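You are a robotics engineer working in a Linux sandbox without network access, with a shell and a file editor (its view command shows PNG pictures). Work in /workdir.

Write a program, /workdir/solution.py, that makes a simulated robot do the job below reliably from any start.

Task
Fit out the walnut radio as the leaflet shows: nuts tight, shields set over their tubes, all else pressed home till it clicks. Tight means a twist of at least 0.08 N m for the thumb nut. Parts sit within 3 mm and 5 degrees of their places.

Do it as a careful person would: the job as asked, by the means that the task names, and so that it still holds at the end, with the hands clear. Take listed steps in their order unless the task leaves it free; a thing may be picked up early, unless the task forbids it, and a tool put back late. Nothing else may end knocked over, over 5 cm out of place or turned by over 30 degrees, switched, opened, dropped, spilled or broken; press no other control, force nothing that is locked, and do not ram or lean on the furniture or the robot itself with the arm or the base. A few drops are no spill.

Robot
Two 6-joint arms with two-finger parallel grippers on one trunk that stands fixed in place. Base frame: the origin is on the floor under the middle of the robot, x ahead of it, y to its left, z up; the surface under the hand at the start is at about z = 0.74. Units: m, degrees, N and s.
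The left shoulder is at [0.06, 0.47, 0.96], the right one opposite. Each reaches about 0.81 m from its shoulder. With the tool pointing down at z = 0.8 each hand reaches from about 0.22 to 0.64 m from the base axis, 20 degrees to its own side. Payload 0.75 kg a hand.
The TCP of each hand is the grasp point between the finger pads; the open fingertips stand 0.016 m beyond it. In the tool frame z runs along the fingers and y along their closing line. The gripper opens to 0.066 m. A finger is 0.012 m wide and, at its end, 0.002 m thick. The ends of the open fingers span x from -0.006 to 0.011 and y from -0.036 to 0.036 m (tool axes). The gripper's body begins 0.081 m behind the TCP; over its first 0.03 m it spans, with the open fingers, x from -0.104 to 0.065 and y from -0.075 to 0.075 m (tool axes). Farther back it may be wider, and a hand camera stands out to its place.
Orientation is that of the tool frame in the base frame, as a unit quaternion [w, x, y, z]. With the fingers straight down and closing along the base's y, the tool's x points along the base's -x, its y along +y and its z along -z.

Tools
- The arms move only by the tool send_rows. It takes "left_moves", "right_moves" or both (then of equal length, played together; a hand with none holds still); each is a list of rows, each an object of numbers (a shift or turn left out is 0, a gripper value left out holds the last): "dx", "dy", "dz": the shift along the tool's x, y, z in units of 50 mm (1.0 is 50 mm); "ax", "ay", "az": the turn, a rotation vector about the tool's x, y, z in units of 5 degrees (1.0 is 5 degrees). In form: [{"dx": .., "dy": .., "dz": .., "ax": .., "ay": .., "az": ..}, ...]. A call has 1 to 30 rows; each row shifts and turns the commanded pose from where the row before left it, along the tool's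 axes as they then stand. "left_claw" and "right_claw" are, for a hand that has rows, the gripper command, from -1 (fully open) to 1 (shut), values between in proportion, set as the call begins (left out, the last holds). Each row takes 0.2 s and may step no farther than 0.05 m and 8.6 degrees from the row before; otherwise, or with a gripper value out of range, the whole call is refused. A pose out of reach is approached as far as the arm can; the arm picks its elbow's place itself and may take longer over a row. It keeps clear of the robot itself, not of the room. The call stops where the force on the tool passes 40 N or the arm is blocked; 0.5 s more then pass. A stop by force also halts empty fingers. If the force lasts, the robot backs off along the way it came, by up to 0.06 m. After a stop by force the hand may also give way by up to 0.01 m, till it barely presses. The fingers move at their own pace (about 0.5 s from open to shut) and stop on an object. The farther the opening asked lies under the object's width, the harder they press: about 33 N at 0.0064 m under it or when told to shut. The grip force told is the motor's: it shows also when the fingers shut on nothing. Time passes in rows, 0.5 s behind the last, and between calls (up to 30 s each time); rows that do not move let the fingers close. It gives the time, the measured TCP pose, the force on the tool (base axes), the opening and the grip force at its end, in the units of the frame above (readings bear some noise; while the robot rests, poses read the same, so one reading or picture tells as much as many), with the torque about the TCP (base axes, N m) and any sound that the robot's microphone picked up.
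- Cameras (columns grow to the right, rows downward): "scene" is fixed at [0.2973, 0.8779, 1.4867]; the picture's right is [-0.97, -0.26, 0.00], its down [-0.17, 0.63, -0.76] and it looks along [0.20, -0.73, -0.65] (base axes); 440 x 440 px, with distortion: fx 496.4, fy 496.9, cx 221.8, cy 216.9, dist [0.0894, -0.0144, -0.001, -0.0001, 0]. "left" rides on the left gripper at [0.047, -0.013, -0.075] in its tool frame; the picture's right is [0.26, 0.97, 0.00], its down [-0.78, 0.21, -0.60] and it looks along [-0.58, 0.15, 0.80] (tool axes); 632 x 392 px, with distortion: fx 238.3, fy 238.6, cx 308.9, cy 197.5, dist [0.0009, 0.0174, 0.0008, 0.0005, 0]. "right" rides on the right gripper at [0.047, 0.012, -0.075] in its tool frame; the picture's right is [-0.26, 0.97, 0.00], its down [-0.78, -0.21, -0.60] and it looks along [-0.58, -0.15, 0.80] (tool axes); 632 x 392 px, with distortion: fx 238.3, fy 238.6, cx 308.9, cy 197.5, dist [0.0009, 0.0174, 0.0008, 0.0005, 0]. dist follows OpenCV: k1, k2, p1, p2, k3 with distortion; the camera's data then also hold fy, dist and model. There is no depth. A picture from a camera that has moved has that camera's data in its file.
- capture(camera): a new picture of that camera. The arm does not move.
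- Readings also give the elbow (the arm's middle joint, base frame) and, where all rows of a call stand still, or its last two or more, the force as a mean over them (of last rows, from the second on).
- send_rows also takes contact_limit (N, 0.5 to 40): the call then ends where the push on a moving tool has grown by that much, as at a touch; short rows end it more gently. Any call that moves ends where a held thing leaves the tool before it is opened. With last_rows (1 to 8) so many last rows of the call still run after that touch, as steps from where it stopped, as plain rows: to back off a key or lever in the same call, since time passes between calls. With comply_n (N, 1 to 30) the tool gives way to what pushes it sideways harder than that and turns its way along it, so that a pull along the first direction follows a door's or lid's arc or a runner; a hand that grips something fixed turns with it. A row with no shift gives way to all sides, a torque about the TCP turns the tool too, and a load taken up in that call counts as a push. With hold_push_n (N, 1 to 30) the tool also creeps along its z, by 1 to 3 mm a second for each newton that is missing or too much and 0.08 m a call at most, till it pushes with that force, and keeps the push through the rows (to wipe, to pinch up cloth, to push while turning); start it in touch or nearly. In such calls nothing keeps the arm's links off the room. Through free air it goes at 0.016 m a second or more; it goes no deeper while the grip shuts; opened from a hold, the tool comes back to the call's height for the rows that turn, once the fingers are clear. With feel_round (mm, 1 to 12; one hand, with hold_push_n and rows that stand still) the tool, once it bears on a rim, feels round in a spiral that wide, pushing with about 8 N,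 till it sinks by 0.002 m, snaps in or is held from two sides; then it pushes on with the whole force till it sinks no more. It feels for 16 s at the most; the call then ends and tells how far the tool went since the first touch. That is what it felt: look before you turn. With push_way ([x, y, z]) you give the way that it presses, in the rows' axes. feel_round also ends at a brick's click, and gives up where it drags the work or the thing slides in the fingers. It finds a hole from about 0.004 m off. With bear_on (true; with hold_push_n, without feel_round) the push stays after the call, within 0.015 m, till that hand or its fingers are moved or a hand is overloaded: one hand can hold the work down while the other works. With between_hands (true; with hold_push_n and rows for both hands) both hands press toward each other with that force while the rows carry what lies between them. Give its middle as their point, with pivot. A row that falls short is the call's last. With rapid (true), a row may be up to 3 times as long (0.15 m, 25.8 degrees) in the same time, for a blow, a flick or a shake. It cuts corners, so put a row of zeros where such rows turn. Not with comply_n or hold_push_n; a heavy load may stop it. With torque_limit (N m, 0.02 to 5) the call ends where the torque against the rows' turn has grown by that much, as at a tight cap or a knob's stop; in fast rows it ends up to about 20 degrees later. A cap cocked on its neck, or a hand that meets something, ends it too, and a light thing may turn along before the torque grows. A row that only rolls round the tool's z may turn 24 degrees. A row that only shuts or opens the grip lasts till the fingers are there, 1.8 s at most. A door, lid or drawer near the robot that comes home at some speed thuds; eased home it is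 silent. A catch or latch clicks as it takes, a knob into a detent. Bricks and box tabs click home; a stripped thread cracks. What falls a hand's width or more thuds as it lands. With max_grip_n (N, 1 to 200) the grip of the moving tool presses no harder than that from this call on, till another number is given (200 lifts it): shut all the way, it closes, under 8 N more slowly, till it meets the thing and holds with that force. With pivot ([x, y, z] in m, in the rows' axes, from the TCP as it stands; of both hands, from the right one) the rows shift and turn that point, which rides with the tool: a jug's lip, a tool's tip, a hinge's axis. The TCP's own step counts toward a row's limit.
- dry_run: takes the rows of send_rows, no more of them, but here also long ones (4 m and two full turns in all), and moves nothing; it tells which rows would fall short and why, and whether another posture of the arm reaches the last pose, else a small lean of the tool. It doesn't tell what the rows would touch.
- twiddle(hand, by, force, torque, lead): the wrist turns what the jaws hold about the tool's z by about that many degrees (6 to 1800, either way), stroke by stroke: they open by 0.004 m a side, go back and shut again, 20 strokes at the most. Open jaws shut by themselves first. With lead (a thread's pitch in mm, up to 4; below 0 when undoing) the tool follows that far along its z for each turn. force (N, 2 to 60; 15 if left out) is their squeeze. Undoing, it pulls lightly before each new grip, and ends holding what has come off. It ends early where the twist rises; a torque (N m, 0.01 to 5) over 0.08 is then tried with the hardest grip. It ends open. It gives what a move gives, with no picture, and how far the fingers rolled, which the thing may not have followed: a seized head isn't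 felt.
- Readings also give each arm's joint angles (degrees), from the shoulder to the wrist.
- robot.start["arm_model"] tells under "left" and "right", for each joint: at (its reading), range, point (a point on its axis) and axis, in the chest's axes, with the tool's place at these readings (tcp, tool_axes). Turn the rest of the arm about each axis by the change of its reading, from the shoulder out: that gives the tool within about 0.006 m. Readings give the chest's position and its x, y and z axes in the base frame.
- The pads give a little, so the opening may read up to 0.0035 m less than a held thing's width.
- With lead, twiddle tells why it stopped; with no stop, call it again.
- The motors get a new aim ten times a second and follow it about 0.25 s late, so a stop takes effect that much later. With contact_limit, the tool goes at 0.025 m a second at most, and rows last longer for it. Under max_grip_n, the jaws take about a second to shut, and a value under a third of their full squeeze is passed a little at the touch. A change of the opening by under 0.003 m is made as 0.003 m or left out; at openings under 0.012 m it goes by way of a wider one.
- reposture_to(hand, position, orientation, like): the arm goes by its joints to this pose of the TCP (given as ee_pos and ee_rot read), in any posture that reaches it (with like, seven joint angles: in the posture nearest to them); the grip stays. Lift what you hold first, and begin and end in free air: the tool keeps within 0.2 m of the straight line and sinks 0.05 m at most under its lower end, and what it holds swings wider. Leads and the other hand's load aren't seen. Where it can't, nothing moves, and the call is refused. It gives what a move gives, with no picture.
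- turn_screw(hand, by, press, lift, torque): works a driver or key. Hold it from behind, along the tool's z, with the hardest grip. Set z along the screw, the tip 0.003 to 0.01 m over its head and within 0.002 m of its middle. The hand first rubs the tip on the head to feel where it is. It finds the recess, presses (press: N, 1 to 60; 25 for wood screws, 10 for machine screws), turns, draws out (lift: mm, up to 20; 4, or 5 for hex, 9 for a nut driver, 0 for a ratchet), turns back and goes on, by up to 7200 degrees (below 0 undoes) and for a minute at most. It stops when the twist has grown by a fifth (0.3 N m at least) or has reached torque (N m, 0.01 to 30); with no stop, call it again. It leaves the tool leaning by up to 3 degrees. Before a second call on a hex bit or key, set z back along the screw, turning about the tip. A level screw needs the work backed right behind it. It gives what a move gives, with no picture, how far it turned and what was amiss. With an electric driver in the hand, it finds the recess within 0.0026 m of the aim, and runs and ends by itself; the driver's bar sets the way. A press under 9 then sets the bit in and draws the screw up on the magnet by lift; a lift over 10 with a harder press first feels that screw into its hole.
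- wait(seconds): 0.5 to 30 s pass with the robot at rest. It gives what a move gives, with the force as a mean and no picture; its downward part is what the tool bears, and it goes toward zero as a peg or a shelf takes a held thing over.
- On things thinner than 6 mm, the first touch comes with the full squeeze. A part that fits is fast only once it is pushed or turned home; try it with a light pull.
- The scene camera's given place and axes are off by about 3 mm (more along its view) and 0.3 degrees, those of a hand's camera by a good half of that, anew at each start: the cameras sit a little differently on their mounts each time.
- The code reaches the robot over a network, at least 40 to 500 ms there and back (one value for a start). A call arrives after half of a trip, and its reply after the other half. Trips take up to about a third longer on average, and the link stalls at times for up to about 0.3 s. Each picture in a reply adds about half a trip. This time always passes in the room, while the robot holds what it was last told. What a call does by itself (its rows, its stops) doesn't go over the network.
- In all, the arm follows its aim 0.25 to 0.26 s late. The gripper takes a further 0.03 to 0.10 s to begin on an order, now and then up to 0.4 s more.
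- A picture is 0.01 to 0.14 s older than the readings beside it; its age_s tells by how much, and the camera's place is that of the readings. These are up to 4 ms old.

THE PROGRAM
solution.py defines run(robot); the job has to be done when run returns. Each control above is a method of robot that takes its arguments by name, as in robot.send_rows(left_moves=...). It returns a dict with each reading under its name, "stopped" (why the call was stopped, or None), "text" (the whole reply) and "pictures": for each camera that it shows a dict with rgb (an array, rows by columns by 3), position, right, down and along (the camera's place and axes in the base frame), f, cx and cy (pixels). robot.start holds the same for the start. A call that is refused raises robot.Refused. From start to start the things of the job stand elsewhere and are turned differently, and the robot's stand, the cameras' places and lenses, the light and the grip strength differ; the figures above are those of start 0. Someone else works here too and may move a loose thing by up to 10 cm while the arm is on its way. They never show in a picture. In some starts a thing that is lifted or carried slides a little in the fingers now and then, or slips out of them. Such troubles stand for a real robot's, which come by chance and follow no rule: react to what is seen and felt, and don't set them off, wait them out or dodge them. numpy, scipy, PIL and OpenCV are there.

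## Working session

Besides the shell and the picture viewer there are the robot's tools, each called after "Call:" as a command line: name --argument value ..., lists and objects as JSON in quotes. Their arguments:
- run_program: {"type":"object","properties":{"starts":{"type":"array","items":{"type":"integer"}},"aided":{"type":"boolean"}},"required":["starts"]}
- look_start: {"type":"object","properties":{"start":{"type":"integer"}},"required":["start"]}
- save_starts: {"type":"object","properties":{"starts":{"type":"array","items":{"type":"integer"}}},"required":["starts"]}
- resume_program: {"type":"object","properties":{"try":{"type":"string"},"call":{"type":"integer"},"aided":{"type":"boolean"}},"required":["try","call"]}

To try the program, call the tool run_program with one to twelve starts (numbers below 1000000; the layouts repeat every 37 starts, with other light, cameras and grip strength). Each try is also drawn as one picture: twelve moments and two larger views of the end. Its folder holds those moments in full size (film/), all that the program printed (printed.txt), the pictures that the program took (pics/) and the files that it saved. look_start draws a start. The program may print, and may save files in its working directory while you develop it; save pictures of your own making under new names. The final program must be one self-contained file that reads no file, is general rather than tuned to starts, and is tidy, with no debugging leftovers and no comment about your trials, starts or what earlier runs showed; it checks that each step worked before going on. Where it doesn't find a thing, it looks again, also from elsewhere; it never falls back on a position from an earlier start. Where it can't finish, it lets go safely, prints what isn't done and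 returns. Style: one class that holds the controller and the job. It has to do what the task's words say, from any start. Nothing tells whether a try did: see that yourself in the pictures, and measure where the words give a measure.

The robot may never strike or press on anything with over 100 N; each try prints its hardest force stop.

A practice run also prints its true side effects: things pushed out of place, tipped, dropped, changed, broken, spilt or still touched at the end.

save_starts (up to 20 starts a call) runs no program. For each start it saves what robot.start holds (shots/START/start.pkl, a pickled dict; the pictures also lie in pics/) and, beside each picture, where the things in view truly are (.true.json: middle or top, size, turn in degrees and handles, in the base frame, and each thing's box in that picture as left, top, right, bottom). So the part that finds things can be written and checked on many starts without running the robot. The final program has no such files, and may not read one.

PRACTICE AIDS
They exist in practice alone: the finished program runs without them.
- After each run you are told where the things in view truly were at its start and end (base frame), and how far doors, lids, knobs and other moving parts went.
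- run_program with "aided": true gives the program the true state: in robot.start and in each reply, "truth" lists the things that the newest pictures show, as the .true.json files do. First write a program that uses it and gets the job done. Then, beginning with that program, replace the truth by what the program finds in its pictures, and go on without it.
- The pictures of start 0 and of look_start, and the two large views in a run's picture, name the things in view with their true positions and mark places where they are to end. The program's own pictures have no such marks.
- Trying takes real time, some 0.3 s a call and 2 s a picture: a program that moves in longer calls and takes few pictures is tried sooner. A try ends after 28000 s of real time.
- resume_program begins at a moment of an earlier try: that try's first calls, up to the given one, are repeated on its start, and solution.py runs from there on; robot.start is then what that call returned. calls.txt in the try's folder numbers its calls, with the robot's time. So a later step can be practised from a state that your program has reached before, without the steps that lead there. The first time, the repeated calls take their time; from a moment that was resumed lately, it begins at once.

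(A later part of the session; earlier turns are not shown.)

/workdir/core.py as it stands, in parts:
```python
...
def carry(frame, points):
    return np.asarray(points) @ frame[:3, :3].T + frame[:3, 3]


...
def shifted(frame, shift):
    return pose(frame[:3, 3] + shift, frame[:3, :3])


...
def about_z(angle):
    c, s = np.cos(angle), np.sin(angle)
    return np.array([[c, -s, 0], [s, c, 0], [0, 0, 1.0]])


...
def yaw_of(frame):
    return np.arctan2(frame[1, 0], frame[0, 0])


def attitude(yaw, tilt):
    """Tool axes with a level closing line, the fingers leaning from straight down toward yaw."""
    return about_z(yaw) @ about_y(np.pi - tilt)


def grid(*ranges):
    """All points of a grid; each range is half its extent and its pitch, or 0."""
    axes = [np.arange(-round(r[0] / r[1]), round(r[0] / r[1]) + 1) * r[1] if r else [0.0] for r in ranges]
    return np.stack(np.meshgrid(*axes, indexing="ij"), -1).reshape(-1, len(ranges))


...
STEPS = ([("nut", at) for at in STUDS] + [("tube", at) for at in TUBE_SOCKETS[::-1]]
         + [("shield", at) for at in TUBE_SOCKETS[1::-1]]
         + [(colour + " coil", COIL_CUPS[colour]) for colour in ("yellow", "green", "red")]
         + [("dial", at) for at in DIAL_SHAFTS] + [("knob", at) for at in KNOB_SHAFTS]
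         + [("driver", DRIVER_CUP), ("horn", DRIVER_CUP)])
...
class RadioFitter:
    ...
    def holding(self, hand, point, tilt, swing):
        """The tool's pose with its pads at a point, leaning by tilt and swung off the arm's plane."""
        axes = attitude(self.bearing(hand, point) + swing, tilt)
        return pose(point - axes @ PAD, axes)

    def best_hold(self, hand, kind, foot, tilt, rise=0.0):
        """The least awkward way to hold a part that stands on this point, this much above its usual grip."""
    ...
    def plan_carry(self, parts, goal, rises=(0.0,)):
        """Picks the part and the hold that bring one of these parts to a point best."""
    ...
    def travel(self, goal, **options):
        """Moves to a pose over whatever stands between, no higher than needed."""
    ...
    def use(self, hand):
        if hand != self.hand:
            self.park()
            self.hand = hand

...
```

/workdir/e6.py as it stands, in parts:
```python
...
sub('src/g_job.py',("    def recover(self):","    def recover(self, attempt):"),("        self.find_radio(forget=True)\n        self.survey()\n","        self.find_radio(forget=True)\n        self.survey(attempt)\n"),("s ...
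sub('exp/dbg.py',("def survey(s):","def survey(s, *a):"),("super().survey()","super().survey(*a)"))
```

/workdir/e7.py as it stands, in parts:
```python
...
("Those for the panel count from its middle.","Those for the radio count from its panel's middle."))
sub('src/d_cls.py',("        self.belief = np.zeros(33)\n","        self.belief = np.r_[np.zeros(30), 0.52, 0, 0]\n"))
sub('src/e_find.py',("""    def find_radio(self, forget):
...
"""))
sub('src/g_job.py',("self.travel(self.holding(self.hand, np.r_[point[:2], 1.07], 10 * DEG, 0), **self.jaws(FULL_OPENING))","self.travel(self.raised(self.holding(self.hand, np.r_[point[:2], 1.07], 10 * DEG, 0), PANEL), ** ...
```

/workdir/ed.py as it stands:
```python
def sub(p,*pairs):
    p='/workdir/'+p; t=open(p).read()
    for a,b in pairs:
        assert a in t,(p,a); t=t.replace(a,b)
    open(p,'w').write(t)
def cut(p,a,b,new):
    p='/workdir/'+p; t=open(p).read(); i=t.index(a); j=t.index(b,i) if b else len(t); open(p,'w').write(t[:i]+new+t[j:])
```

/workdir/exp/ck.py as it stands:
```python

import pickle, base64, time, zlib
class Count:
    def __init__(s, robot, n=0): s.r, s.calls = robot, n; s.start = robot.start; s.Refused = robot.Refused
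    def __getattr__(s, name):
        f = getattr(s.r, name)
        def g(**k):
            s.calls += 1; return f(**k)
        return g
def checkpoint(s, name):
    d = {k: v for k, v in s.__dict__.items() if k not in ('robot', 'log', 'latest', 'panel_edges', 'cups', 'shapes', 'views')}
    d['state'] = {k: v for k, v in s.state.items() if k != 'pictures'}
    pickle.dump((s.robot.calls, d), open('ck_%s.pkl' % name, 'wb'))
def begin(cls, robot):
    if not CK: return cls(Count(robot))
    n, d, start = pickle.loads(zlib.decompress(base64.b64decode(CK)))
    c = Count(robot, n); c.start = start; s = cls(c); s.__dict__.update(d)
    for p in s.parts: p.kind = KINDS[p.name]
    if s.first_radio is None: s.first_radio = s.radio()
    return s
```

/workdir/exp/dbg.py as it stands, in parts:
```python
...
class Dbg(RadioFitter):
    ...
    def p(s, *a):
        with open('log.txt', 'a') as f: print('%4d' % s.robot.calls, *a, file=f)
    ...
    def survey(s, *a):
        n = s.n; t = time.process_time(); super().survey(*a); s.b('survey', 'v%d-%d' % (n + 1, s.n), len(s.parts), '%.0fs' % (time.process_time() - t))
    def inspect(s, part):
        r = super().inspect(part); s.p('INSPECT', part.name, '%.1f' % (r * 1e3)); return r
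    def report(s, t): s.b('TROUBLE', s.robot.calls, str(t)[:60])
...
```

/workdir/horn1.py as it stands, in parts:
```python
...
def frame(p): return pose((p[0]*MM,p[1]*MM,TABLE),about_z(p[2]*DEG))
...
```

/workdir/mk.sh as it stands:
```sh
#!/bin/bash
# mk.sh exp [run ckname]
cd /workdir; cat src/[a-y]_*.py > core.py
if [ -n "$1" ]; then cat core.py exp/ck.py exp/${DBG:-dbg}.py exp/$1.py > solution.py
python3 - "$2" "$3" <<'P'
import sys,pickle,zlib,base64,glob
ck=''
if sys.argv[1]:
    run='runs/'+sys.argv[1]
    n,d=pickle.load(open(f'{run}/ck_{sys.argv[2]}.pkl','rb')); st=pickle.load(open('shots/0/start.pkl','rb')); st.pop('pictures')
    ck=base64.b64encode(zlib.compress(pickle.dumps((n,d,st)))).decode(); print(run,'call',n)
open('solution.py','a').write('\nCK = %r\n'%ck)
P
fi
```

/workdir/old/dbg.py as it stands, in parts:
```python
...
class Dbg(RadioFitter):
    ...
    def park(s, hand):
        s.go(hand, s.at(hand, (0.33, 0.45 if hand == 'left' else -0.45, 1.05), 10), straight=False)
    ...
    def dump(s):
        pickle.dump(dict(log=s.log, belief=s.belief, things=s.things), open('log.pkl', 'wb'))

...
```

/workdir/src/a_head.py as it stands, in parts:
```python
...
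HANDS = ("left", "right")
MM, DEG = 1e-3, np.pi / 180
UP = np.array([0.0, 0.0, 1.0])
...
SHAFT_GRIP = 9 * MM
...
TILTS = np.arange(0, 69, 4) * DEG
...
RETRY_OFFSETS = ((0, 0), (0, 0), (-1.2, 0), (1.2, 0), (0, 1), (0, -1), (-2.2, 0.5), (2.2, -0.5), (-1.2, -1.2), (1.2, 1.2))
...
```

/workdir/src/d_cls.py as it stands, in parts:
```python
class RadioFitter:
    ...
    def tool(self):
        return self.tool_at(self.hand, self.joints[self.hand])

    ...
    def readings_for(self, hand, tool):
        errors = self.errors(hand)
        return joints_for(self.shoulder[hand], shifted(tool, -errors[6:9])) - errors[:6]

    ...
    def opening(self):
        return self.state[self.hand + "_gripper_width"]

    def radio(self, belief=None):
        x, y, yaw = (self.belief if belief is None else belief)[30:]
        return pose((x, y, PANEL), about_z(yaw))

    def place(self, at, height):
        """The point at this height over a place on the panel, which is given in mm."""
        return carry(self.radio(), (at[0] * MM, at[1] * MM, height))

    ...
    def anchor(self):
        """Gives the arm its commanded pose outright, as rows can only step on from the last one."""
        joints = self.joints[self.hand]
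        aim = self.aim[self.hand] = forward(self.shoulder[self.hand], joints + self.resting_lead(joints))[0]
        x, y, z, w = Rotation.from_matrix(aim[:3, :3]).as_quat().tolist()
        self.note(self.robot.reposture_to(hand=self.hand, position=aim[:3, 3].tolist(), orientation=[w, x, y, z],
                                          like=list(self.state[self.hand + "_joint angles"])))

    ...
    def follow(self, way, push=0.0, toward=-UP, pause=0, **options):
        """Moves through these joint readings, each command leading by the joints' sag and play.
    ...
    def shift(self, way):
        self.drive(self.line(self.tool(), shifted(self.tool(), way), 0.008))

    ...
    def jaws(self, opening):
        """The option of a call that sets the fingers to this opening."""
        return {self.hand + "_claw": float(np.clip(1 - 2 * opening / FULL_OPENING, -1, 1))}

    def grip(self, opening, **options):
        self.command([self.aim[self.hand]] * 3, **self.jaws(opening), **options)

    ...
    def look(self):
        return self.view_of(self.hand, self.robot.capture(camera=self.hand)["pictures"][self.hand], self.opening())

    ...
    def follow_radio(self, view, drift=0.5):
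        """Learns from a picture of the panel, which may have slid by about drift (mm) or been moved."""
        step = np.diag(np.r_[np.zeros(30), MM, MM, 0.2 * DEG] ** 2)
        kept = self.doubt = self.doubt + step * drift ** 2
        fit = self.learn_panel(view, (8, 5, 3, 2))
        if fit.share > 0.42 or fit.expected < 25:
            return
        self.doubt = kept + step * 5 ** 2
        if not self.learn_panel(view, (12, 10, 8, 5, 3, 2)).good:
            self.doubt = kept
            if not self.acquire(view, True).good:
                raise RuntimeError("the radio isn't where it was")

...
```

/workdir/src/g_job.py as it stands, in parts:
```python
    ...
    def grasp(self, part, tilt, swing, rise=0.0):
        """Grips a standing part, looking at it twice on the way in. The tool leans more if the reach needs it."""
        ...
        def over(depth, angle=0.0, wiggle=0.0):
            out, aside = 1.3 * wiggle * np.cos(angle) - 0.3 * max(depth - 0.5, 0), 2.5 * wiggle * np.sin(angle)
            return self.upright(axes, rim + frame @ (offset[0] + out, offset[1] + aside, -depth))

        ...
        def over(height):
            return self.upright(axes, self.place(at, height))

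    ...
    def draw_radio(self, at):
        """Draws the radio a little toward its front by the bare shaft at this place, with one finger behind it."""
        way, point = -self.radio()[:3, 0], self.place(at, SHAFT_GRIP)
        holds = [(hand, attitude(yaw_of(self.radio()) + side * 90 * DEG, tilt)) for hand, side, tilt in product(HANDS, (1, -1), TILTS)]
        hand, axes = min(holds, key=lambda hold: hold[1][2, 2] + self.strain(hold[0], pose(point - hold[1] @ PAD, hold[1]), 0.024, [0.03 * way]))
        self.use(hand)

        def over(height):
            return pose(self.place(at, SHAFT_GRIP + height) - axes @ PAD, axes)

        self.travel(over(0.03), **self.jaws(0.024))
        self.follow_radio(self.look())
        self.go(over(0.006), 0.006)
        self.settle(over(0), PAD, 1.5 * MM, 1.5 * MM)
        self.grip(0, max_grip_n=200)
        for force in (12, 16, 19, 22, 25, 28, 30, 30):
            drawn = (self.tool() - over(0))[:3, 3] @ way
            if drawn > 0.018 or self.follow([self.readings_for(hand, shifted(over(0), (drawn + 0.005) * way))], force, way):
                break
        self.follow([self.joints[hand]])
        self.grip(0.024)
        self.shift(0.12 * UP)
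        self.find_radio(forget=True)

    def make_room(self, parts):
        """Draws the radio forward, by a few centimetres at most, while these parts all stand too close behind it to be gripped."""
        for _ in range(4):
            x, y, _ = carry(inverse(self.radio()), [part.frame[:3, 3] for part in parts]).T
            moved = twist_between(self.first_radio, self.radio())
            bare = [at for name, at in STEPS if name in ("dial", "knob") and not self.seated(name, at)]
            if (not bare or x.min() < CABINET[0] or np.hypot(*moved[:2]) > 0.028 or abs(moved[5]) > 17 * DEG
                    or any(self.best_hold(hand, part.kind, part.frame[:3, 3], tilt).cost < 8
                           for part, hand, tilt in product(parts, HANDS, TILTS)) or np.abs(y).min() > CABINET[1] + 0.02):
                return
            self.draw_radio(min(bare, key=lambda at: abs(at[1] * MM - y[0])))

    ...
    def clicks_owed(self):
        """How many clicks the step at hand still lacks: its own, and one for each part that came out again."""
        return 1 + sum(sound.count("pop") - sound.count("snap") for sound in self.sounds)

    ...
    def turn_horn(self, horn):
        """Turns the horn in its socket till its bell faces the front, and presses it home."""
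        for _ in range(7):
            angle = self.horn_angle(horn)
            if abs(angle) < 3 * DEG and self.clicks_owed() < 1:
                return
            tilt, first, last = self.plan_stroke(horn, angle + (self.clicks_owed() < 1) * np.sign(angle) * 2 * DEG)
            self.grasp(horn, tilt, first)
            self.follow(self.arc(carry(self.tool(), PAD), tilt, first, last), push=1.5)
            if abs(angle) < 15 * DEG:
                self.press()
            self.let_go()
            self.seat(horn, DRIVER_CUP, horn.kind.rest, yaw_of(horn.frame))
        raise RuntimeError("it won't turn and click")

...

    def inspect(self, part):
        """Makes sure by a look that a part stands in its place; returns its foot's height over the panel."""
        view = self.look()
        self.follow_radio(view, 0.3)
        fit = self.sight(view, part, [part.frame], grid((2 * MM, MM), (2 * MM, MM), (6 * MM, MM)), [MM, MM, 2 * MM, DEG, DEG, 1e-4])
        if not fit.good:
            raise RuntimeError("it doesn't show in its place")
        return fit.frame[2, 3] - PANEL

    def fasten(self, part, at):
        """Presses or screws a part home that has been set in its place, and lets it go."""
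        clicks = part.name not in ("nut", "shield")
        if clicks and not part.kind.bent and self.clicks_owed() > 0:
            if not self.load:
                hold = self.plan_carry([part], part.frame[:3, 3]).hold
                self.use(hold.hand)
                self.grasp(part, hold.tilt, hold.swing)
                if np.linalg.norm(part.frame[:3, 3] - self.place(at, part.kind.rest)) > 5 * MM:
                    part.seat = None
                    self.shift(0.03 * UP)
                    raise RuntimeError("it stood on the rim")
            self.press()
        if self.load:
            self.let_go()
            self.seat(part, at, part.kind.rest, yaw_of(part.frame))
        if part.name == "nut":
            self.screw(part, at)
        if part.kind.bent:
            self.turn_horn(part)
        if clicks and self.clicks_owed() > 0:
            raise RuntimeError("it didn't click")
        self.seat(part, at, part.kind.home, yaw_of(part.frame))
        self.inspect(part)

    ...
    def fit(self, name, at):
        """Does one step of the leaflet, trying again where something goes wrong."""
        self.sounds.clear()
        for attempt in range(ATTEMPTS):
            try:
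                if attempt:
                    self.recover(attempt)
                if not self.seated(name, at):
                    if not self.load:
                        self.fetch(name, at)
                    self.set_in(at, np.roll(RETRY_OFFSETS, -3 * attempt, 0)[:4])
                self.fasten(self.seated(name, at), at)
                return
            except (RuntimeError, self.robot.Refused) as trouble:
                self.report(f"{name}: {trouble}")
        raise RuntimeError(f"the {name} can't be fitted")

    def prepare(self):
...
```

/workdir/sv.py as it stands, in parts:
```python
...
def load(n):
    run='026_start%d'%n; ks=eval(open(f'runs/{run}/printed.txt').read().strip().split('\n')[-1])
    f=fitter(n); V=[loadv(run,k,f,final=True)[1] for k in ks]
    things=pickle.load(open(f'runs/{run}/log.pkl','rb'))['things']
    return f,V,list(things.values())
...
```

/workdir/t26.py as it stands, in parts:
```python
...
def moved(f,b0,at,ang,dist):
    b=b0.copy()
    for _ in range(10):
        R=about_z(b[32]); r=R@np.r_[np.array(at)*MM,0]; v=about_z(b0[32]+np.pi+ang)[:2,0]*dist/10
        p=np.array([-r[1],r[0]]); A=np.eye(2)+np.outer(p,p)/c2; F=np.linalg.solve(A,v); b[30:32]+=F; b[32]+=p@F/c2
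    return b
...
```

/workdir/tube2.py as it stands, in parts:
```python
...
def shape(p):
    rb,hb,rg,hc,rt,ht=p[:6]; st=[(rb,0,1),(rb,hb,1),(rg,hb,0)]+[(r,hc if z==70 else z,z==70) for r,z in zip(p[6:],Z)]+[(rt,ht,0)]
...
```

```bash
cd /workdir; grep -A12 -B10 "left the tool;" runs/037_start52/log.txt | grep -v "dq" | cut -c1-150 | head -30; cat > t27.py <<'E'
from dv import *
for run,a,b,name in (('037_start52',196,211,'driver'),('036_start16',41,56,'nut'),('035_start17',43,58,'nut')):
    for k in range(a-2,b+1):
        d=pickle.load(open(f'runs/{run}/v{k:03d}.pkl','rb'))
        t=[(x['centre'],x['yaw']) for x in d['truth'] if name in x['name'] and x['centre'][2]<.8]
        if t and (k<=a or k>=b-1): print(run,k,t)
E
python3 t27.py
```

```text
 718 TAKE driver right [ 618. -179.  740.] cost 1.5 tilt 32 swing -15 rise 0
 719  anchor [0.2 0.2 0.7] [ -7  -6 -12   4  12   1]
 721  v195 driver  w0.97 sc0.59 sh0.72 d[-4.5  4.6  0. ] lean[-0.   0.1]
 723  v196 driver  w0.92 sc0.58 sh0.71 d[ 0.1 -0.1 -0.3] lean[0.  0.2]
 729  settled in 5 [ 0.6 -1.3  0.6] [-0.8  1.6  0.3] [ 1.2 -1.5 -0.2] [-1.6  1.3 -1.2] [ 0.6 -1.  -0. ]
 731 >> stopped in row 9 (right hand): the held thing left the tool; the commanded pose is now the measured one
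 731 ## >> 731 stopped in row 9 (right hand): the held thing left the tool;
 732  anchor [-0.1 -0.2 -0.1] [ 2 22 -9 -9  1  5]
 732 ## TROUBLE 732 driver: stopped in row 9 (right hand): the held thing left t
 733  anchor [-0.2 -0.1  0. ] [0 0 0 0 0 0]
 735  panel v197 True 1.00 n219 tool shift [ 1.4 -1.2  0. ]
 760  search horn 0.24(0.750,-0.218)
 760  search driver 0.31(0.615,-0.179) 0.13(0.807,0.286)
 760 ## survey v198-209 17 32s
 760 TAKE driver right [ 615. -179.  740.] cost 1.6 tilt 32 swing -15 rise 0
 762  anchor [ 0.  -0.   0.1] [-21  25 -21   5  21  -4]
 764  v210 driver  w0.87 sc0.53 sh0.67 d[-3.7 -1.3  0.1] lean[0.  0.1]
 766  v211 driver  w0.89 sc0.55 sh0.69 d[ 0.2  0.1 -0.4] lean[0.1 0.2]
037_start52 195 [([0.608, -0.165, 0.763], -79.0)]
037_start52 196 [([0.608, -0.165, 0.763], -79.0)]
036_start16 39 [([0.54, 0.135, 0.78], -90.0), ([0.54, -0.265, 0.747], -104.0)]
036_start16 40 [([0.54, 0.135, 0.78], -90.0), ([0.54, -0.265, 0.747], -104.0)]
036_start16 41 [([0.54, 0.135, 0.78], -90.0), ([0.54, -0.265, 0.747], -104.0)]
036_start16 55 [([0.54, 0.135, 0.78], -90.0), ([0.536, -0.266, 0.747], -78.0)]
036_start16 56 [([0.54, 0.135, 0.78], -90.0), ([0.536, -0.266, 0.747], -78.0)]
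035_start17 41 [([0.496, 0.05, 0.78], -94.0), ([0.464, -0.379, 0.747], -103.0)]
035_start17 42 [([0.496, 0.05, 0.78], -94.0), ([0.464, -0.379, 0.747], -103.0)]
035_start17 43 [([0.496, 0.05, 0.78], -94.0), ([0.464, -0.379, 0.747], -103.0)]
035_start17 57 [([0.496, 0.05, 0.78], -94.0), ([0.461, -0.379, 0.747], -101.0)]
035_start17 58 [([0.496, 0.05, 0.78], -94.0), ([0.461, -0.379, 0.747], -101.0)]
```

```bash
cd /workdir; cat > e8.py <<'E'
from ed import *
sub('src/g_job.py',
('''by the bare shaft at this place, with one finger behind it."""
        way, point = -self.radio()[:3, 0], self.place(at, SHAFT_GRIP)
        holds = [(hand, attitude(yaw_of(self.radio()) + side * 90 * DEG, tilt))''','''by the bare shaft at this place, with one finger behind it.
        The pull slants toward the middle, which turns the radio more and shifts it less."""
        slant = yaw_of(self.radio()) + np.sign(at[1]) * 25 * DEG
        way, point = -about_z(slant)[:, 0], self.place(at, SHAFT_GRIP)
        holds = [(hand, attitude(slant + side * 90 * DEG, tilt))'''),
("""        for force in (12, 16, 19, 22, 25, 28, 30, 30):
            drawn = (self.tool() - over(0))[:3, 3] @ way
            if drawn > 0.018 or self.follow([self.readings_for(hand, shifted(over(0), (drawn + 0.005) * way))], force, way):
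                break
""","""        force, drawn, stopped = 13, 0.0, None
        while drawn < 0.012 and force < 32 and not stopped:
            stopped = self.follow([self.readings_for(hand, shifted(over(0), (drawn + 0.005) * way))], force, way)
            before, drawn = drawn, (self.tool() - over(0))[:3, 3] @ way
            force += 2 * (drawn < before + 2.5 * MM)
"""),
("        for _ in range(4):\n            x, y, _","        for _ in range(7):\n            x, y, _"),
("np.hypot(*moved[:2]) > 0.028 or abs(moved[5]) > 17 * DEG","np.hypot(*moved[:2]) > 0.03 or abs(moved[5]) > 20 * DEG"),
("np.roll(RETRY_OFFSETS, -3 * attempt, 0)[:4]","np.roll(RETRY_OFFSETS, -4 * attempt, 0)[:6]"),
("        for _ in range(7):\n            angle = self.horn_angle","        for _ in range(9):\n            angle = self.horn_angle"),
("    def inspect(self, part):","    def inspect(self, part, reach=6 * MM):"),
("grid((2 * MM, MM), (2 * MM, MM), (6 * MM, MM))","grid((2 * MM, MM), (2 * MM, MM), (reach, MM))"),
("    def fasten(self, part, at):",'''    def revisit(self, part):
        """Looks from close by whether a part that was let go in its place is still there. If not, it is loose again."""
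        kind = part.kind
        foot = part.frame[:3, 3] + (kind.shape.height - kind.grip + 0.025) * UP
        hold = min((self.best_hold(hand, kind, foot, tilt) for hand, tilt in product(HANDS, TILTS)), key=lambda hold: hold.cost)
        self.use(hold.hand)
        self.travel(self.holding(hold.hand, foot + kind.grip * UP, hold.tilt, hold.swing), **self.jaws(kind.width + 0.016))
        try:
            self.inspect(part, 0.018)
        except RuntimeError:
            part.seat = None
            raise

    def fasten(self, part, at):'''),
("""        if clicks and not part.kind.bent and self.clicks_owed() > 0:
""","""        if not self.load and not part.kind.bent:
            self.revisit(part)
        if clicks and not part.kind.bent and self.clicks_owed() > 0:
"""))
sub('src/d_cls.py',("if fit.share > 0.42 or fit.expected < 25:","if fit.expected < 25 or fit.share > 0.43 - 6 / fit.expected:"))
sub('exp/dbg.py',("def inspect(s, part):","def inspect(s, part, *a):"),("super().inspect(part)","super().inspect(part, *a)"))
E
python3 e8.py; cat > exp/f2.py <<'E'
class Drop(Dbg):
    def job(s):
        s.prepare(); checkpoint(s, '00'); rng = np.random.default_rng(int(s.belief[30] * 1e5))
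        for name in ('knob', 'dial', 'nut', 'green coil', 'yellow coil', 'shield', 'shield', 'tube', 'tube', 'tube', 'horn'):
            try:
                at = [a for n, a in STEPS if n == name][0]; s.at = at
                parts = [p for p in s.parts if p.name == name and not hasattr(p, 'dropped')]
                plan = s.plan_carry(parts, s.place(at, parts[0].kind.home))
                if plan.cost > 100: continue
                part, hold = plan.part, plan.hold; part.dropped = 1
                s.use(hold.hand); s.anchor(); s.grasp(part, hold.tilt, hold.swing); h = rng.uniform(.025, .04)
                s.shift(h * UP); s.load = None; s.grip(s.opening() + 0.0035); s.grip(part.kind.width + 0.016); s.shift(0.04 * UP); s.look()
                T = [x for x in s.latest if x['name'].endswith(name)]
                x = min(T, key=lambda x: np.linalg.norm(np.array(x['centre'][:2]) - part.frame[:2, 3]), default=None)
                s.b(name, '%.0f' % (h * 1e3), x and ((np.array(x['centre']) - carry(part.frame, part.kind.shape.middle)) * 1e3).round().astype(int))
            except RuntimeError as e: s.b(name, str(e)[:20]); s.anchor()
        s.park(); checkpoint(s, '01'); s.survey(); checkpoint(s, '02'); print(';'.join(s.brief)); pickle.dump(dict(belief=s.belief), open('log.pkl', 'wb'))
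def run(robot):
    begin(Drop, robot).job()
E
./mk.sh f2
```

```text
(no output)
```

Call:
run_program --starts '[0,3,5,9,11]' --aided true

```text
start 0: the program ran to its end; ended at 673 s after 275 calls; force stops 0; side effects: none; picture: runs/038_start0/film.png
truly, at the start (base frame, m): walnut radio middle [0.551, 0.059, 0.78], turned -96.0 degrees; tube shield middle [0.687, 0.277, 0.79], turned -84.0 degrees; tube shield middle [0.665, 0.356, 0.79], turned -66.0 degrees; thumb nut middle [0.583, -0.321, 0.747], turned -116.0 degrees; thumb nut middle [0.526, -0.378, 0.747], turned -107.0 degrees; radio tube middle [0.432, 0.362, 0.791], turned -92.0 degrees; radio tube middle [0.502, 0.359, 0.791], turned -92.0 degrees; radio tube middle [0.429, 0.292, 0.791], turned -92.0 degrees; radio tube middle [0.499, 0.29, 0.791], turned -92.0 degrees; red coil middle [0.645, 0.433, 0.771], turned -85.0 degrees; green coil middle [0.424, 0.468, 0.771], turned -64.0 degrees; yellow coil middle [0.525, 0.438, 0.771], turned -63.0 degrees; tuning dial middle [0.343, -0.054, 0.752], turned -70.0 degrees; tuning dial middle [0.47, -0.2, 0.752], turned -94.0 degrees; small knob middle [0.535, -0.175, 0.752], turned -89.0 degrees; small knob middle [0.513, -0.263, 0.752], turned -75.0 degrees
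truly, at the end (base frame, m): walnut radio middle [0.551, 0.059, 0.78], turned -96.0 degrees; tube shield middle [0.684, 0.277, 0.79], turned -84.0 degrees; tube shield middle [0.663, 0.356, 0.79], turned -64.0 degrees; thumb nut middle [0.58, -0.323, 0.747], turned -113.0 degrees; thumb nut middle [0.526, -0.378, 0.747], turned -107.0 degrees; radio tube middle [0.431, 0.363, 0.791], turned -89.0 degrees; radio tube middle [0.501, 0.36, 0.791], turned -86.0 degrees; radio tube middle [0.429, 0.292, 0.791], turned -92.0 degrees; radio tube middle [0.499, 0.29, 0.791], turned -92.0 degrees; red coil middle [0.645, 0.433, 0.771], turned -85.0 degrees; green coil middle [0.424, 0.468, 0.771], turned -64.0 degrees; yellow coil middle [0.522, 0.438, 0.771], turned -63.0 degrees; tuning dial middle [0.341, -0.052, 0.752], turned -70.0 degrees; tuning dial middle [0.47, -0.2, 0.752], turned -94.0 degrees; small knob middle [0.533, -0.176, 0.752], turned -89.0 degrees; small knob middle [0.513, -0.263, 0.752], turned -75.0 degrees
survey v12-23 17 76s;knob 33 [-5 -3  0];dial 37 [-3  0  0];nut 39 [-6 -5  0];green coil 25 [ 2 -3  1];yellow coil 25 [-2 -3  1];shield 34 [-1 -4  0];shield 27 [-1 -4  0];tube 33 [ 1 -3  0];tube 31 [ 0 -1  2];tube 30 [ 1 -2  1];horn 35 None;survey v57-90 16 351s

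start 3: the program ran to its end; ended at 604 s after 240 calls; force stops 0; side effects: none; picture: runs/038_start3/film.png
truly, at the start (base frame, m): walnut radio middle [0.565, 0.041, 0.78], turned -90.0 degrees; tube shield middle [0.557, 0.289, 0.79], turned -114.0 degrees; tube shield middle [0.632, 0.397, 0.79], turned -53.0 degrees; thumb nut middle [0.514, -0.289, 0.747], turned -106.0 degrees; thumb nut middle [0.415, -0.377, 0.747], turned -63.0 degrees; radio tube middle [0.381, 0.321, 0.791], turned -87.0 degrees; radio tube middle [0.451, 0.324, 0.791], turned -87.0 degrees; radio tube middle [0.384, 0.251, 0.791], turned -87.0 degrees; radio tube middle [0.454, 0.254, 0.791], turned -87.0 degrees; red coil middle [0.731, 0.392, 0.771], turned -59.0 degrees; green coil middle [0.413, 0.401, 0.771], turned -68.0 degrees; yellow coil middle [0.53, 0.413, 0.771], turned -82.0 degrees; tuning dial middle [0.391, -0.161, 0.752], turned -52.0 degrees; tuning dial middle [0.368, -0.26, 0.752], turned -67.0 degrees; small knob middle [0.467, -0.204, 0.752], turned -68.0 degrees; small knob middle [0.538, -0.168, 0.752], turned -83.0 degrees
truly, at the end (base frame, m): walnut radio middle [0.565, 0.041, 0.78], turned -90.0 degrees; tube shield middle [0.556, 0.29, 0.79], turned -114.0 degrees; tube shield middle [0.631, 0.398, 0.79], turned -52.0 degrees; thumb nut middle [0.514, -0.289, 0.747], turned -105.0 degrees; thumb nut middle [0.415, -0.377, 0.747], turned -63.0 degrees; radio tube middle [0.381, 0.321, 0.791], turned -91.0 degrees; radio tube middle [0.452, 0.324, 0.791], turned -87.0 degrees; radio tube middle [0.383, 0.252, 0.791], turned -91.0 degrees; radio tube middle [0.454, 0.255, 0.791], turned -87.0 degrees; red coil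 middle [0.731, 0.392, 0.771], turned -59.0 degrees; green coil middle [0.414, 0.401, 0.771], turned -70.0 degrees; yellow coil middle [0.525, 0.412, 0.771], turned -88.0 degrees; tuning dial middle [0.389, -0.163, 0.752], turned -52.0 degrees; tuning dial middle [0.368, -0.26, 0.752], turned -67.0 degrees; small knob middle [0.467, -0.204, 0.752], turned -68.0 degrees; small knob middle [0.537, -0.169, 0.752], turned -83.0 degrees
survey v11-22 17 83s;knob 33 [-3 -5  0];dial 33 [-2 -3  0];nut 29 [-2 -5 -1];green coil 30 [ 3 -4  1];yellow coil 28 [-3 -5  1];shield 28 [ 3 -5  0];shield 34 [ 1 -3  0];tube 28 [-1 -2  2];tube 35 [ 3 -2  0];tube 31 [ 5 -1  3];horn 27 None;survey v56-67 17 75s

start 5: the program ran to its end; ended at 643 s after 285 calls; force stops 0; side effects: none; picture: runs/038_start5/film.png
truly, at the start (base frame, m): walnut radio middle [0.519, 0.043, 0.78], turned -94.0 degrees; tube shield middle [0.676, 0.265, 0.79], turned -87.0 degrees; tube shield middle [0.644, 0.393, 0.79], turned -69.0 degrees; thumb nut middle [0.547, -0.265, 0.747], turned -82.0 degrees; thumb nut middle [0.558, -0.334, 0.747], turned -62.0 degrees; radio tube middle [0.429, 0.365, 0.791], turned -88.0 degrees; radio tube middle [0.499, 0.368, 0.791], turned -88.0 degrees; radio tube middle [0.432, 0.295, 0.791], turned -88.0 degrees; radio tube middle [0.502, 0.298, 0.791], turned -88.0 degrees; red coil middle [0.733, 0.439, 0.771], turned -57.0 degrees; green coil middle [0.359, 0.399, 0.771], turned -116.0 degrees; yellow coil middle [0.495, 0.451, 0.771], turned -128.0 degrees; tuning dial middle [0.329, -0.086, 0.752], turned -108.0 degrees; tuning dial middle [0.436, -0.2, 0.752], turned -129.0 degrees; small knob middle [0.515, -0.166, 0.752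], turned -88.0 degrees; small knob middle [0.503, -0.274, 0.752], turned -88.0 degrees
truly, at the end (base frame, m): walnut radio middle [0.519, 0.043, 0.78], turned -94.0 degrees; tube shield middle [0.673, 0.266, 0.79], turned -88.0 degrees; tube shield middle [0.642, 0.392, 0.79], turned -74.0 degrees; thumb nut middle [0.558, -0.334, 0.747], turned -62.0 degrees; radio tube middle [0.429, 0.365, 0.791], turned -88.0 degrees; radio tube middle [0.498, 0.369, 0.791], turned -88.0 degrees; radio tube middle [0.424, 0.244, 0.763], turned 84.0 degrees; radio tube middle [0.501, 0.299, 0.791], turned -88.0 degrees; red coil middle [0.733, 0.439, 0.771], turned -57.0 degrees; green coil middle [0.361, 0.398, 0.771], turned -116.0 degrees; yellow coil middle [0.492, 0.451, 0.771], turned -130.0 degrees; tuning dial middle [0.436, -0.2, 0.752], turned -129.0 degrees; small knob middle [0.515, -0.166, 0.752], turned -88.0 degrees; small knob middle [0.503, -0.274, 0.752], turned -88.0 degrees; horn middle [0.668, -0.331, 0.846], turned 15.0 degrees; tube block middle [0.465, 0.332, 0.748], turned -88.0 degrees
survey v13-24 17 82s;knob 28 [-2 -1  0];dial 31 [-4  2  0];nut 26 [-3 -1  0];green coil 27 [ 0 -2  1];yellow coil 27 [-4 -1  1];shield 34 [-3  0 -1];shield 35 [-1 -2  0];tube 37 [ -9 -52 -28];tube 27 [-1 -1  1];tube 39 [-2  1  2];horn 36 None;survey v58-91 16 372s

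start 9: the program ran to its end; ended at 651 s after 285 calls; force stops 0; side effects: none; picture: runs/038_start9/film.png
truly, at the start (base frame, m): walnut radio middle [0.5, 0.057, 0.78], turned -98.0 degrees; tube shield middle [0.562, 0.276, 0.79], turned -96.0 degrees; tube shield middle [0.622, 0.397, 0.79], turned -99.0 degrees; thumb nut middle [0.559, -0.282, 0.747], turned -59.0 degrees; radio tube middle [0.422, 0.376, 0.791], turned -99.0 degrees; radio tube middle [0.492, 0.365, 0.791], turned -99.0 degrees; radio tube middle [0.412, 0.306, 0.791], turned -99.0 degrees; radio tube middle [0.481, 0.296, 0.791], turned -99.0 degrees; red coil middle [0.634, 0.464, 0.771], turned -105.0 degrees; green coil middle [0.372, 0.467, 0.771], turned -120.0 degrees; yellow coil middle [0.484, 0.475, 0.771], turned -103.0 degrees; tuning dial middle [0.369, -0.18, 0.752], turned -97.0 degrees; tuning dial middle [0.492, -0.284, 0.752], turned -82.0 degrees; small knob middle [0.491, -0.158, 0.752], turned -87.0 degrees; small knob middle [0.515, -0.209, 0.752], turned -74.0 degrees; horn driver middle [0.613, -0.174, 0.763], turned -78.0 degrees
truly, at the end (base frame, m): walnut radio middle [0.5, 0.057, 0.78], turned -98.0 degrees; tube shield middle [0.561, 0.275, 0.79], turned -96.0 degrees; tube shield middle [0.62, 0.4, 0.79], turned -101.0 degrees; thumb nut middle [0.557, -0.282, 0.747], turned -59.0 degrees; thumb nut middle [0.423, -0.352, 0.747], turned -61.0 degrees; radio tube middle [0.421, 0.376, 0.791], turned -99.0 degrees; radio tube middle [0.491, 0.365, 0.791], turned -99.0 degrees; radio tube middle [0.412, 0.307, 0.791], turned -98.0 degrees; radio tube middle [0.481, 0.297, 0.791], turned -101.0 degrees; red coil middle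 [0.634, 0.464, 0.771], turned -105.0 degrees; green coil middle [0.37, 0.467, 0.771], turned -119.0 degrees; yellow coil middle [0.483, 0.475, 0.771], turned -103.0 degrees; tuning dial middle [0.37, -0.181, 0.752], turned -96.0 degrees; tuning dial middle [0.492, -0.284, 0.752], turned -82.0 degrees; small knob middle [0.485, -0.16, 0.752], turned -85.0 degrees; small knob middle [0.515, -0.209, 0.752], turned -74.0 degrees
survey v13-24 17 84s;knob 39 [-4 -1 -1];dial 27 [ 5 -3  0];nut 35 [ 0  2 -2];green coil 33 [-3 -1  1];yellow coil 37 [-2 -1  1];shield 33 [-1  4 -1];shield 33 [ 1 -1  0];tube 37 [ 1 -1  1];tube 32 [-2  0  2];tube 35 [2 0 1];horn 31 [8 8 0];survey v58-92 16 404s

start 11: the program ran to its end; ended at 638 s after 279 calls; force stops 0; side effects: none; picture: runs/038_start11/film.png
truly, at the start (base frame, m): walnut radio middle [0.531, 0.036, 0.78], turned -92.0 degrees; tube shield middle [0.617, 0.288, 0.79], turned -73.0 degrees; tube shield middle [0.646, 0.389, 0.79], turned -109.0 degrees; thumb nut middle [0.569, -0.301, 0.747], turned -85.0 degrees; thumb nut middle [0.562, -0.372, 0.747], turned -70.0 degrees; radio tube middle [0.367, 0.343, 0.791], turned -65.0 degrees; radio tube middle [0.43, 0.373, 0.791], turned -65.0 degrees; radio tube middle [0.397, 0.28, 0.791], turned -65.0 degrees; radio tube middle [0.46, 0.31, 0.791], turned -65.0 degrees; red coil middle [0.726, 0.359, 0.771], turned -59.0 degrees; green coil middle [0.552, 0.356, 0.771], turned -112.0 degrees; yellow coil middle [0.535, 0.49, 0.771], turned -88.0 degrees; tuning dial middle [0.318, -0.119, 0.752], turned -52.0 degrees; tuning dial middle [0.459, -0.32, 0.752], turned -99.0 degrees; small knob middle [0.554, -0.181, 0.752], turned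 -92.0 degrees; small knob middle [0.466, -0.227, 0.752], turned -85.0 degrees
truly, at the end (base frame, m): walnut radio middle [0.531, 0.036, 0.78], turned -92.0 degrees; tube shield middle [0.617, 0.291, 0.79], turned -70.0 degrees; tube shield middle [0.644, 0.388, 0.79], turned -108.0 degrees; thumb nut middle [0.562, -0.372, 0.747], turned -70.0 degrees; radio tube middle [0.333, 0.33, 0.768], turned -66.0 degrees; radio tube middle [0.43, 0.373, 0.791], turned -65.0 degrees; radio tube middle [0.396, 0.28, 0.791], turned -65.0 degrees; radio tube middle [0.46, 0.31, 0.791], turned -65.0 degrees; red coil middle [0.726, 0.359, 0.771], turned -59.0 degrees; green coil middle [0.55, 0.357, 0.771], turned -112.0 degrees; yellow coil middle [0.541, 0.444, 0.757], turned -144.0 degrees; tuning dial middle [0.312, -0.121, 0.752], turned -54.0 degrees; tuning dial middle [0.459, -0.32, 0.752], turned -99.0 degrees; small knob middle [0.554, -0.181, 0.752], turned -92.0 degrees; small knob middle [0.465, -0.228, 0.752], turned -85.0 degrees; horn driver middle [0.59, -0.237, 0.763], turned -86.0 degrees
survey v13-24 17 87s;knob 34 [ 2 -1  1];dial 34 [-3  0 -1];nut 31 [ 0 -3  1];green coil 37 [3 0 1];yellow coil 32 [ 11 -46 -13];shield 35 [ 4 -2  1];shield 32 [6 2 0];tube 27 [5 0 1];tube 25 [4 2 0];tube 30 [-29 -11 -20];horn 33 None;survey v58-91 14 428s
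```

```bash
cd /workdir && cat mk.sh && ./mk.sh f1 && wc -l src/*.py solution.py && ls runs | tail -5
```

```text
#!/bin/bash
# mk.sh exp [run ckname]
cd /workdir; cat src/[a-y]_*.py > core.py
if [ -n "$1" ]; then cat core.py exp/ck.py exp/${DBG:-dbg}.py exp/$1.py > solution.py
python3 - "$2" "$3" <<'P'
import sys,pickle,zlib,base64,glob
ck=''
if sys.argv[1]:
    run='runs/'+sys.argv[1]
    n,d=pickle.load(open(f'{run}/ck_{sys.argv[2]}.pkl','rb')); st=pickle.load(open('shots/0/start.pkl','rb')); st.pop('pictures')
    ck=base64.b64encode(zlib.compress(pickle.dumps((n,d,st)))).decode(); print(run,'call',n)
open('solution.py','a').write('\nCK = %r\n'%ck)
P
fi
    81 src/a_head.py
    94 src/b_geo.py
   199 src/c_vis.py
    84 src/c_wshape.py
    67 src/c_xkinds.py
   312 src/d_cls.py
    80 src/e_find.py
   142 src/f_plan.py
   421 src/g_job.py
     4 src/z_run.py
  1605 solution.py
  3089 total
038_start0
038_start11
038_start3
038_start5
038_start9
```

```bash
cd /workdir && cat src/a_head.py src/b_geo.py
```

```text
"""Fits out the walnut radio in the order of its leaflet.

Each arm is calibrated against the radio's panel with its own camera. Every part is found
on the table, measured again in the fingers, steered over its place and pressed or screwed
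home, and is looked at once more before the next one is fetched.
"""
from functools import lru_cache
from itertools import product
from types import SimpleNamespace as Record

import cv2
import numpy as np
from scipy.spatial.transform import Rotation

HANDS = ("left", "right")
MM, DEG = 1e-3, np.pi / 180
UP = np.array([0.0, 0.0, 1.0])
TABLE, PANEL = 0.740, 0.800
STAND_FRONT, STAND_TOP = 0.18, 0.83

# The arm: link lengths, the limits that plans keep to, and its soft joints. A joint's command
# leads its reading by its sag, give or take its play; the sag grows with the wrist's reach.
UPPER_ARM, FOREARM, HAND = np.hypot(0.3, 0.06), 0.3, 0.2
ELBOW_OFFSET = np.arctan2(0.06, 0.3)
JOINT_LOW = np.array([-120, -60, 22, -130, 11, -165]) * DEG
JOINT_HIGH = np.array([120, 69, 155, 130, 118, 165]) * DEG
SAG = np.array([0, -0.1, -0.4, 0, -0.1, 0]) * DEG
SAG_PER_REACH = np.array([0, -2.2, 0, 0, 0, 0]) * DEG
PLAY = np.array([0.17, 0.6, 0.25, 0.15, 0.15, 0.1]) * DEG
SAG_RANGE = 1.6 * DEG
SAG_LEARNING = np.array([0.5, 0.5, 0.4, 0.15, 0.25, 0.15])
STIFFNESS = np.array([100, 275, 245, 100, 115, 100])
CAMERA_MOUNT = {"left": ((47.3, -12.7, -75.5), (-31.19, -23.92, 72.4)),
                "right": ((47.1, 12.7, -75.6), (-25.64, -33.38, 100.8))}
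# Spread of one arm's errors: six joint offsets, the base's shift, the camera's shift and turn.
ARM_SPREAD = np.r_[np.array([0.5, 0.7, 0.8, 2.5, 2.0, 4.0]) * DEG, [3 * MM] * 3,
                   np.array([1.1, 1.1, 2.0]) * MM, [0.2 * DEG] * 3]
VIEW_SPREAD = np.r_[[0.3 * MM] * 3, [0.07 * DEG] * 3]

# Two convex pieces of a finger in the tool frame (mm), y counted outward from its pad.
FINGER = (np.array([[6.5, 0, 16], [-2, 0, 16], [8, 1.5, 16], [-11, 0, -41], [-12.5, 0, -44], [20, 23, -37],
                    [0, 11, -40]]) * MM,
          np.array([[25, 5.5, -49], [28, 28, -49], [11.5, 3.5, -25], [18, 25.5, -34.5], [-28, 6, -44],
                    [-20, 26, -60], [-16.5, 7.5, -76.5], [17.5, 27, -71.5]]) * MM)
# Its edges as the camera sees them: from, to, outward side, number of points.
FINGER_EDGES = (((-2, 0.1, 14.6), (-9.1, 1.9, -6.6), (-1, -1, 0), 14), ((8.8, 2.4, 14.4), (14.4, 13.5, -12), (1, 1, 1), 14),
                ((1.2, 0, 16.2), (4.8, 0, 16.2), (0, -1, 1), 4))
# The rest of the hand as boxes (mm): palm, wrist, camera and the block opposite the camera.
HAND_BOXES = (((-32, -55, -150), (32, 55, -100)), ((-35, -35, -235), (35, 35, -150)),
              ((30, -28, -100), (65, 28, -66)), ((-106, -27, -135), (-32, 27, -81)))
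FULL_OPENING = 0.066
PAD = np.array([2.5, 0, 10]) * MM

# The panel (mm): x runs from its front to its back, y to the left, z up from its face.
PANEL_FRONT, PANEL_BACK, PANEL_SIDE = -104.5, 106.2, 159.6
CABINET = np.array([109, 164]) * MM
STUDS = ((-2, -88), (-2, -138))
TUBE_SOCKETS = ((68, 122), (68, 60), (68, -2), (68, -64))
COIL_CUPS = {"red": (2, 92), "green": (2, 30), "yellow": (2, -32)}
DIAL_SHAFTS = ((-64, 115), (-64, 40))
KNOB_SHAFTS = ((-64, -45), (-64, -110))
DRIVER_CUP = (68, -125)
SHAFT_GRIP = 9 * MM
# A nut's turns from the top of its thread, its twist when tight (N m) and a grip (N) that slips before it strips.
NUT_TURNS, NUT_TWIST, NUT_GRIP = 6, 0.11, 26
TILTS = np.arange(0, 69, 4) * DEG
ATTEMPTS = 7
# Where a part is aimed at each try (mm): along the hand's heading, which its camera judges worst, and across.
RETRY_OFFSETS = ((0, 0), (0, 0), (-1.2, 0), (1.2, 0), (0, 1), (0, -1), (-2.2, 0.5), (2.2, -0.5), (-1.2, -1.2), (1.2, 1.2))
# Poses to look from, as for the left hand: place, tilt, swing and roll. Those for the radio count from its panel's middle.
RADIO_SPOTS = ((-0.12, 0.14, 0.22), (-0.18, 0.05, 0.24), (-0.07, 0.25, 0.22))
PANEL_SPOTS = (((-0.02, 0.03, 0.16), 25, 0), ((-0.04, 0, 0.15), 20, 45), ((0, 0.1, 0.15), 10, -25),
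               ((-0.08, 0.06, 0.11), 20, 10), ((-0.05, 0.05, 0.18), 25, 10, 30))
TABLE_SPOTS = (((0.40, 0.54, 0.98), -10, -30), ((0.36, 0.42, 0.98), -10, 0), ((0.40, 0.30, 1.04), -10, 0),
               ((0.52, 0.30, 1.04), 0, -30), ((0.44, 0.24, 1.04), -10, 0), ((0.36, 0.18, 1.04), -10, 60))
SURVEY_SHIFTS = ((0, 0, 0), (-0.07, -0.05, 0), (0.07, 0.04, -0.01))
# Colour weights whose sum falls from the inside of an edge to its outside.
GREY, WOOD = np.ones(3) / 3, np.array([-1, 0, 0.5])
TINTS = {"red": np.array([1, -0.5, -0.2]), "green": np.array([-0.5, 1, 0]), "yellow": np.array([0.6, 0.6, -0.6])}
STEP, RIDGE, CONTRAST = range(3)


# ---------------------------------------------------------------- poses and the arm

def turn(vector):
    return cv2.Rodrigues(np.asarray(vector, float))[0]


def turn_of(rotation):
    return Rotation.from_matrix(rotation).as_rotvec()


def pose(position=(0, 0, 0), rotation=np.eye(3)):
    frame = np.eye(4)
    frame[:3, :3], frame[:3, 3] = rotation, position
    return frame


def inverse(frame):
    return pose(-frame[:3, 3] @ frame[:3, :3], frame[:3, :3].T)


def carry(frame, points):
    return np.asarray(points) @ frame[:3, :3].T + frame[:3, 3]


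def nudged(frame, twist):
    """The frame after a shift and a turn given in its own axes."""
    return frame @ pose(twist[:3], turn(twist[3:]))


def twist_between(a, b):
    step = inverse(a) @ b
    return np.r_[step[:3, 3], turn_of(step[:3, :3])]


def shifted(frame, shift):
    return pose(frame[:3, 3] + shift, frame[:3, :3])


def unit(vectors):
    return vectors / (np.linalg.norm(vectors, axis=-1, keepdims=True) + 1e-12)


def about_z(angle):
    c, s = np.cos(angle), np.sin(angle)
    return np.array([[c, -s, 0], [s, c, 0], [0, 0, 1.0]])


def about_y(angle):
    c, s = np.cos(angle), np.sin(angle)
    return np.array([[c, 0, s], [0, 1.0, 0], [-s, 0, c]])


def yaw_of(frame):
    return np.arctan2(frame[1, 0], frame[0, 0])


def attitude(yaw, tilt):
    """Tool axes with a level closing line, the fingers leaning from straight down toward yaw."""
    return about_z(yaw) @ about_y(np.pi - tilt)


def grid(*ranges):
    """All points of a grid; each range is half its extent and its pitch, or 0."""
    axes = [np.arange(-round(r[0] / r[1]), round(r[0] / r[1]) + 1) * r[1] if r else [0.0] for r in ranges]
    return np.stack(np.meshgrid(*axes, indexing="ij"), -1).reshape(-1, len(ranges))


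TABLE_TILES = grid((0.294, 0.042), (0.588, 0.042), 0) + (0.54, 0.04, TABLE)
TILE_SHIFTS = grid((0.021, 0.003), (0.021, 0.003), 0)


def forward(shoulder, q):
    """The tool's pose at these joint angles, with each joint's origin and axis."""
    waist = about_z(q[0])
    elbow = shoulder + waist @ about_y(q[1] + ELBOW_OFFSET)[:, 2] * UPPER_ARM
    forearm = waist @ about_y(q[1] + q[2]) @ about_z(q[3])
    wrist = elbow + forearm[:, 2] * FOREARM
    tool = forearm @ about_y(q[4]) @ about_z(q[5])
    origins = np.array([shoulder, shoulder, elbow, wrist, wrist, wrist])
    axes = np.array([UP, waist[:, 1], waist[:, 1], forearm[:, 2], forearm[:, 1], tool[:, 2]])
    return pose(wrist + tool[:, 2] * HAND, tool), origins, axes


def joints_for(shoulder, tool):
    wrist = tool[:3, 3] - HAND * tool[:3, 2] - shoulder
    bend = np.arccos(np.clip((wrist @ wrist - UPPER_ARM ** 2 - FOREARM ** 2) / (2 * UPPER_ARM * FOREARM), -1, 1))
    waist = np.arctan2(wrist[1], wrist[0])
    lean = (np.arctan2(np.hypot(wrist[0], wrist[1]), wrist[2])
            - np.arctan2(FOREARM * np.sin(bend), UPPER_ARM + FOREARM * np.cos(bend)))
    rest = (about_z(waist) @ about_y(lean + bend)).T @ tool[:3, :3]
    return np.array([waist, lean - ELBOW_OFFSET, bend + ELBOW_OFFSET, np.arctan2(rest[1, 2], rest[0, 2]),
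                     np.arccos(np.clip(rest[2, 2], -1, 1)), np.arctan2(rest[2, 1], -rest[2, 0])])
```

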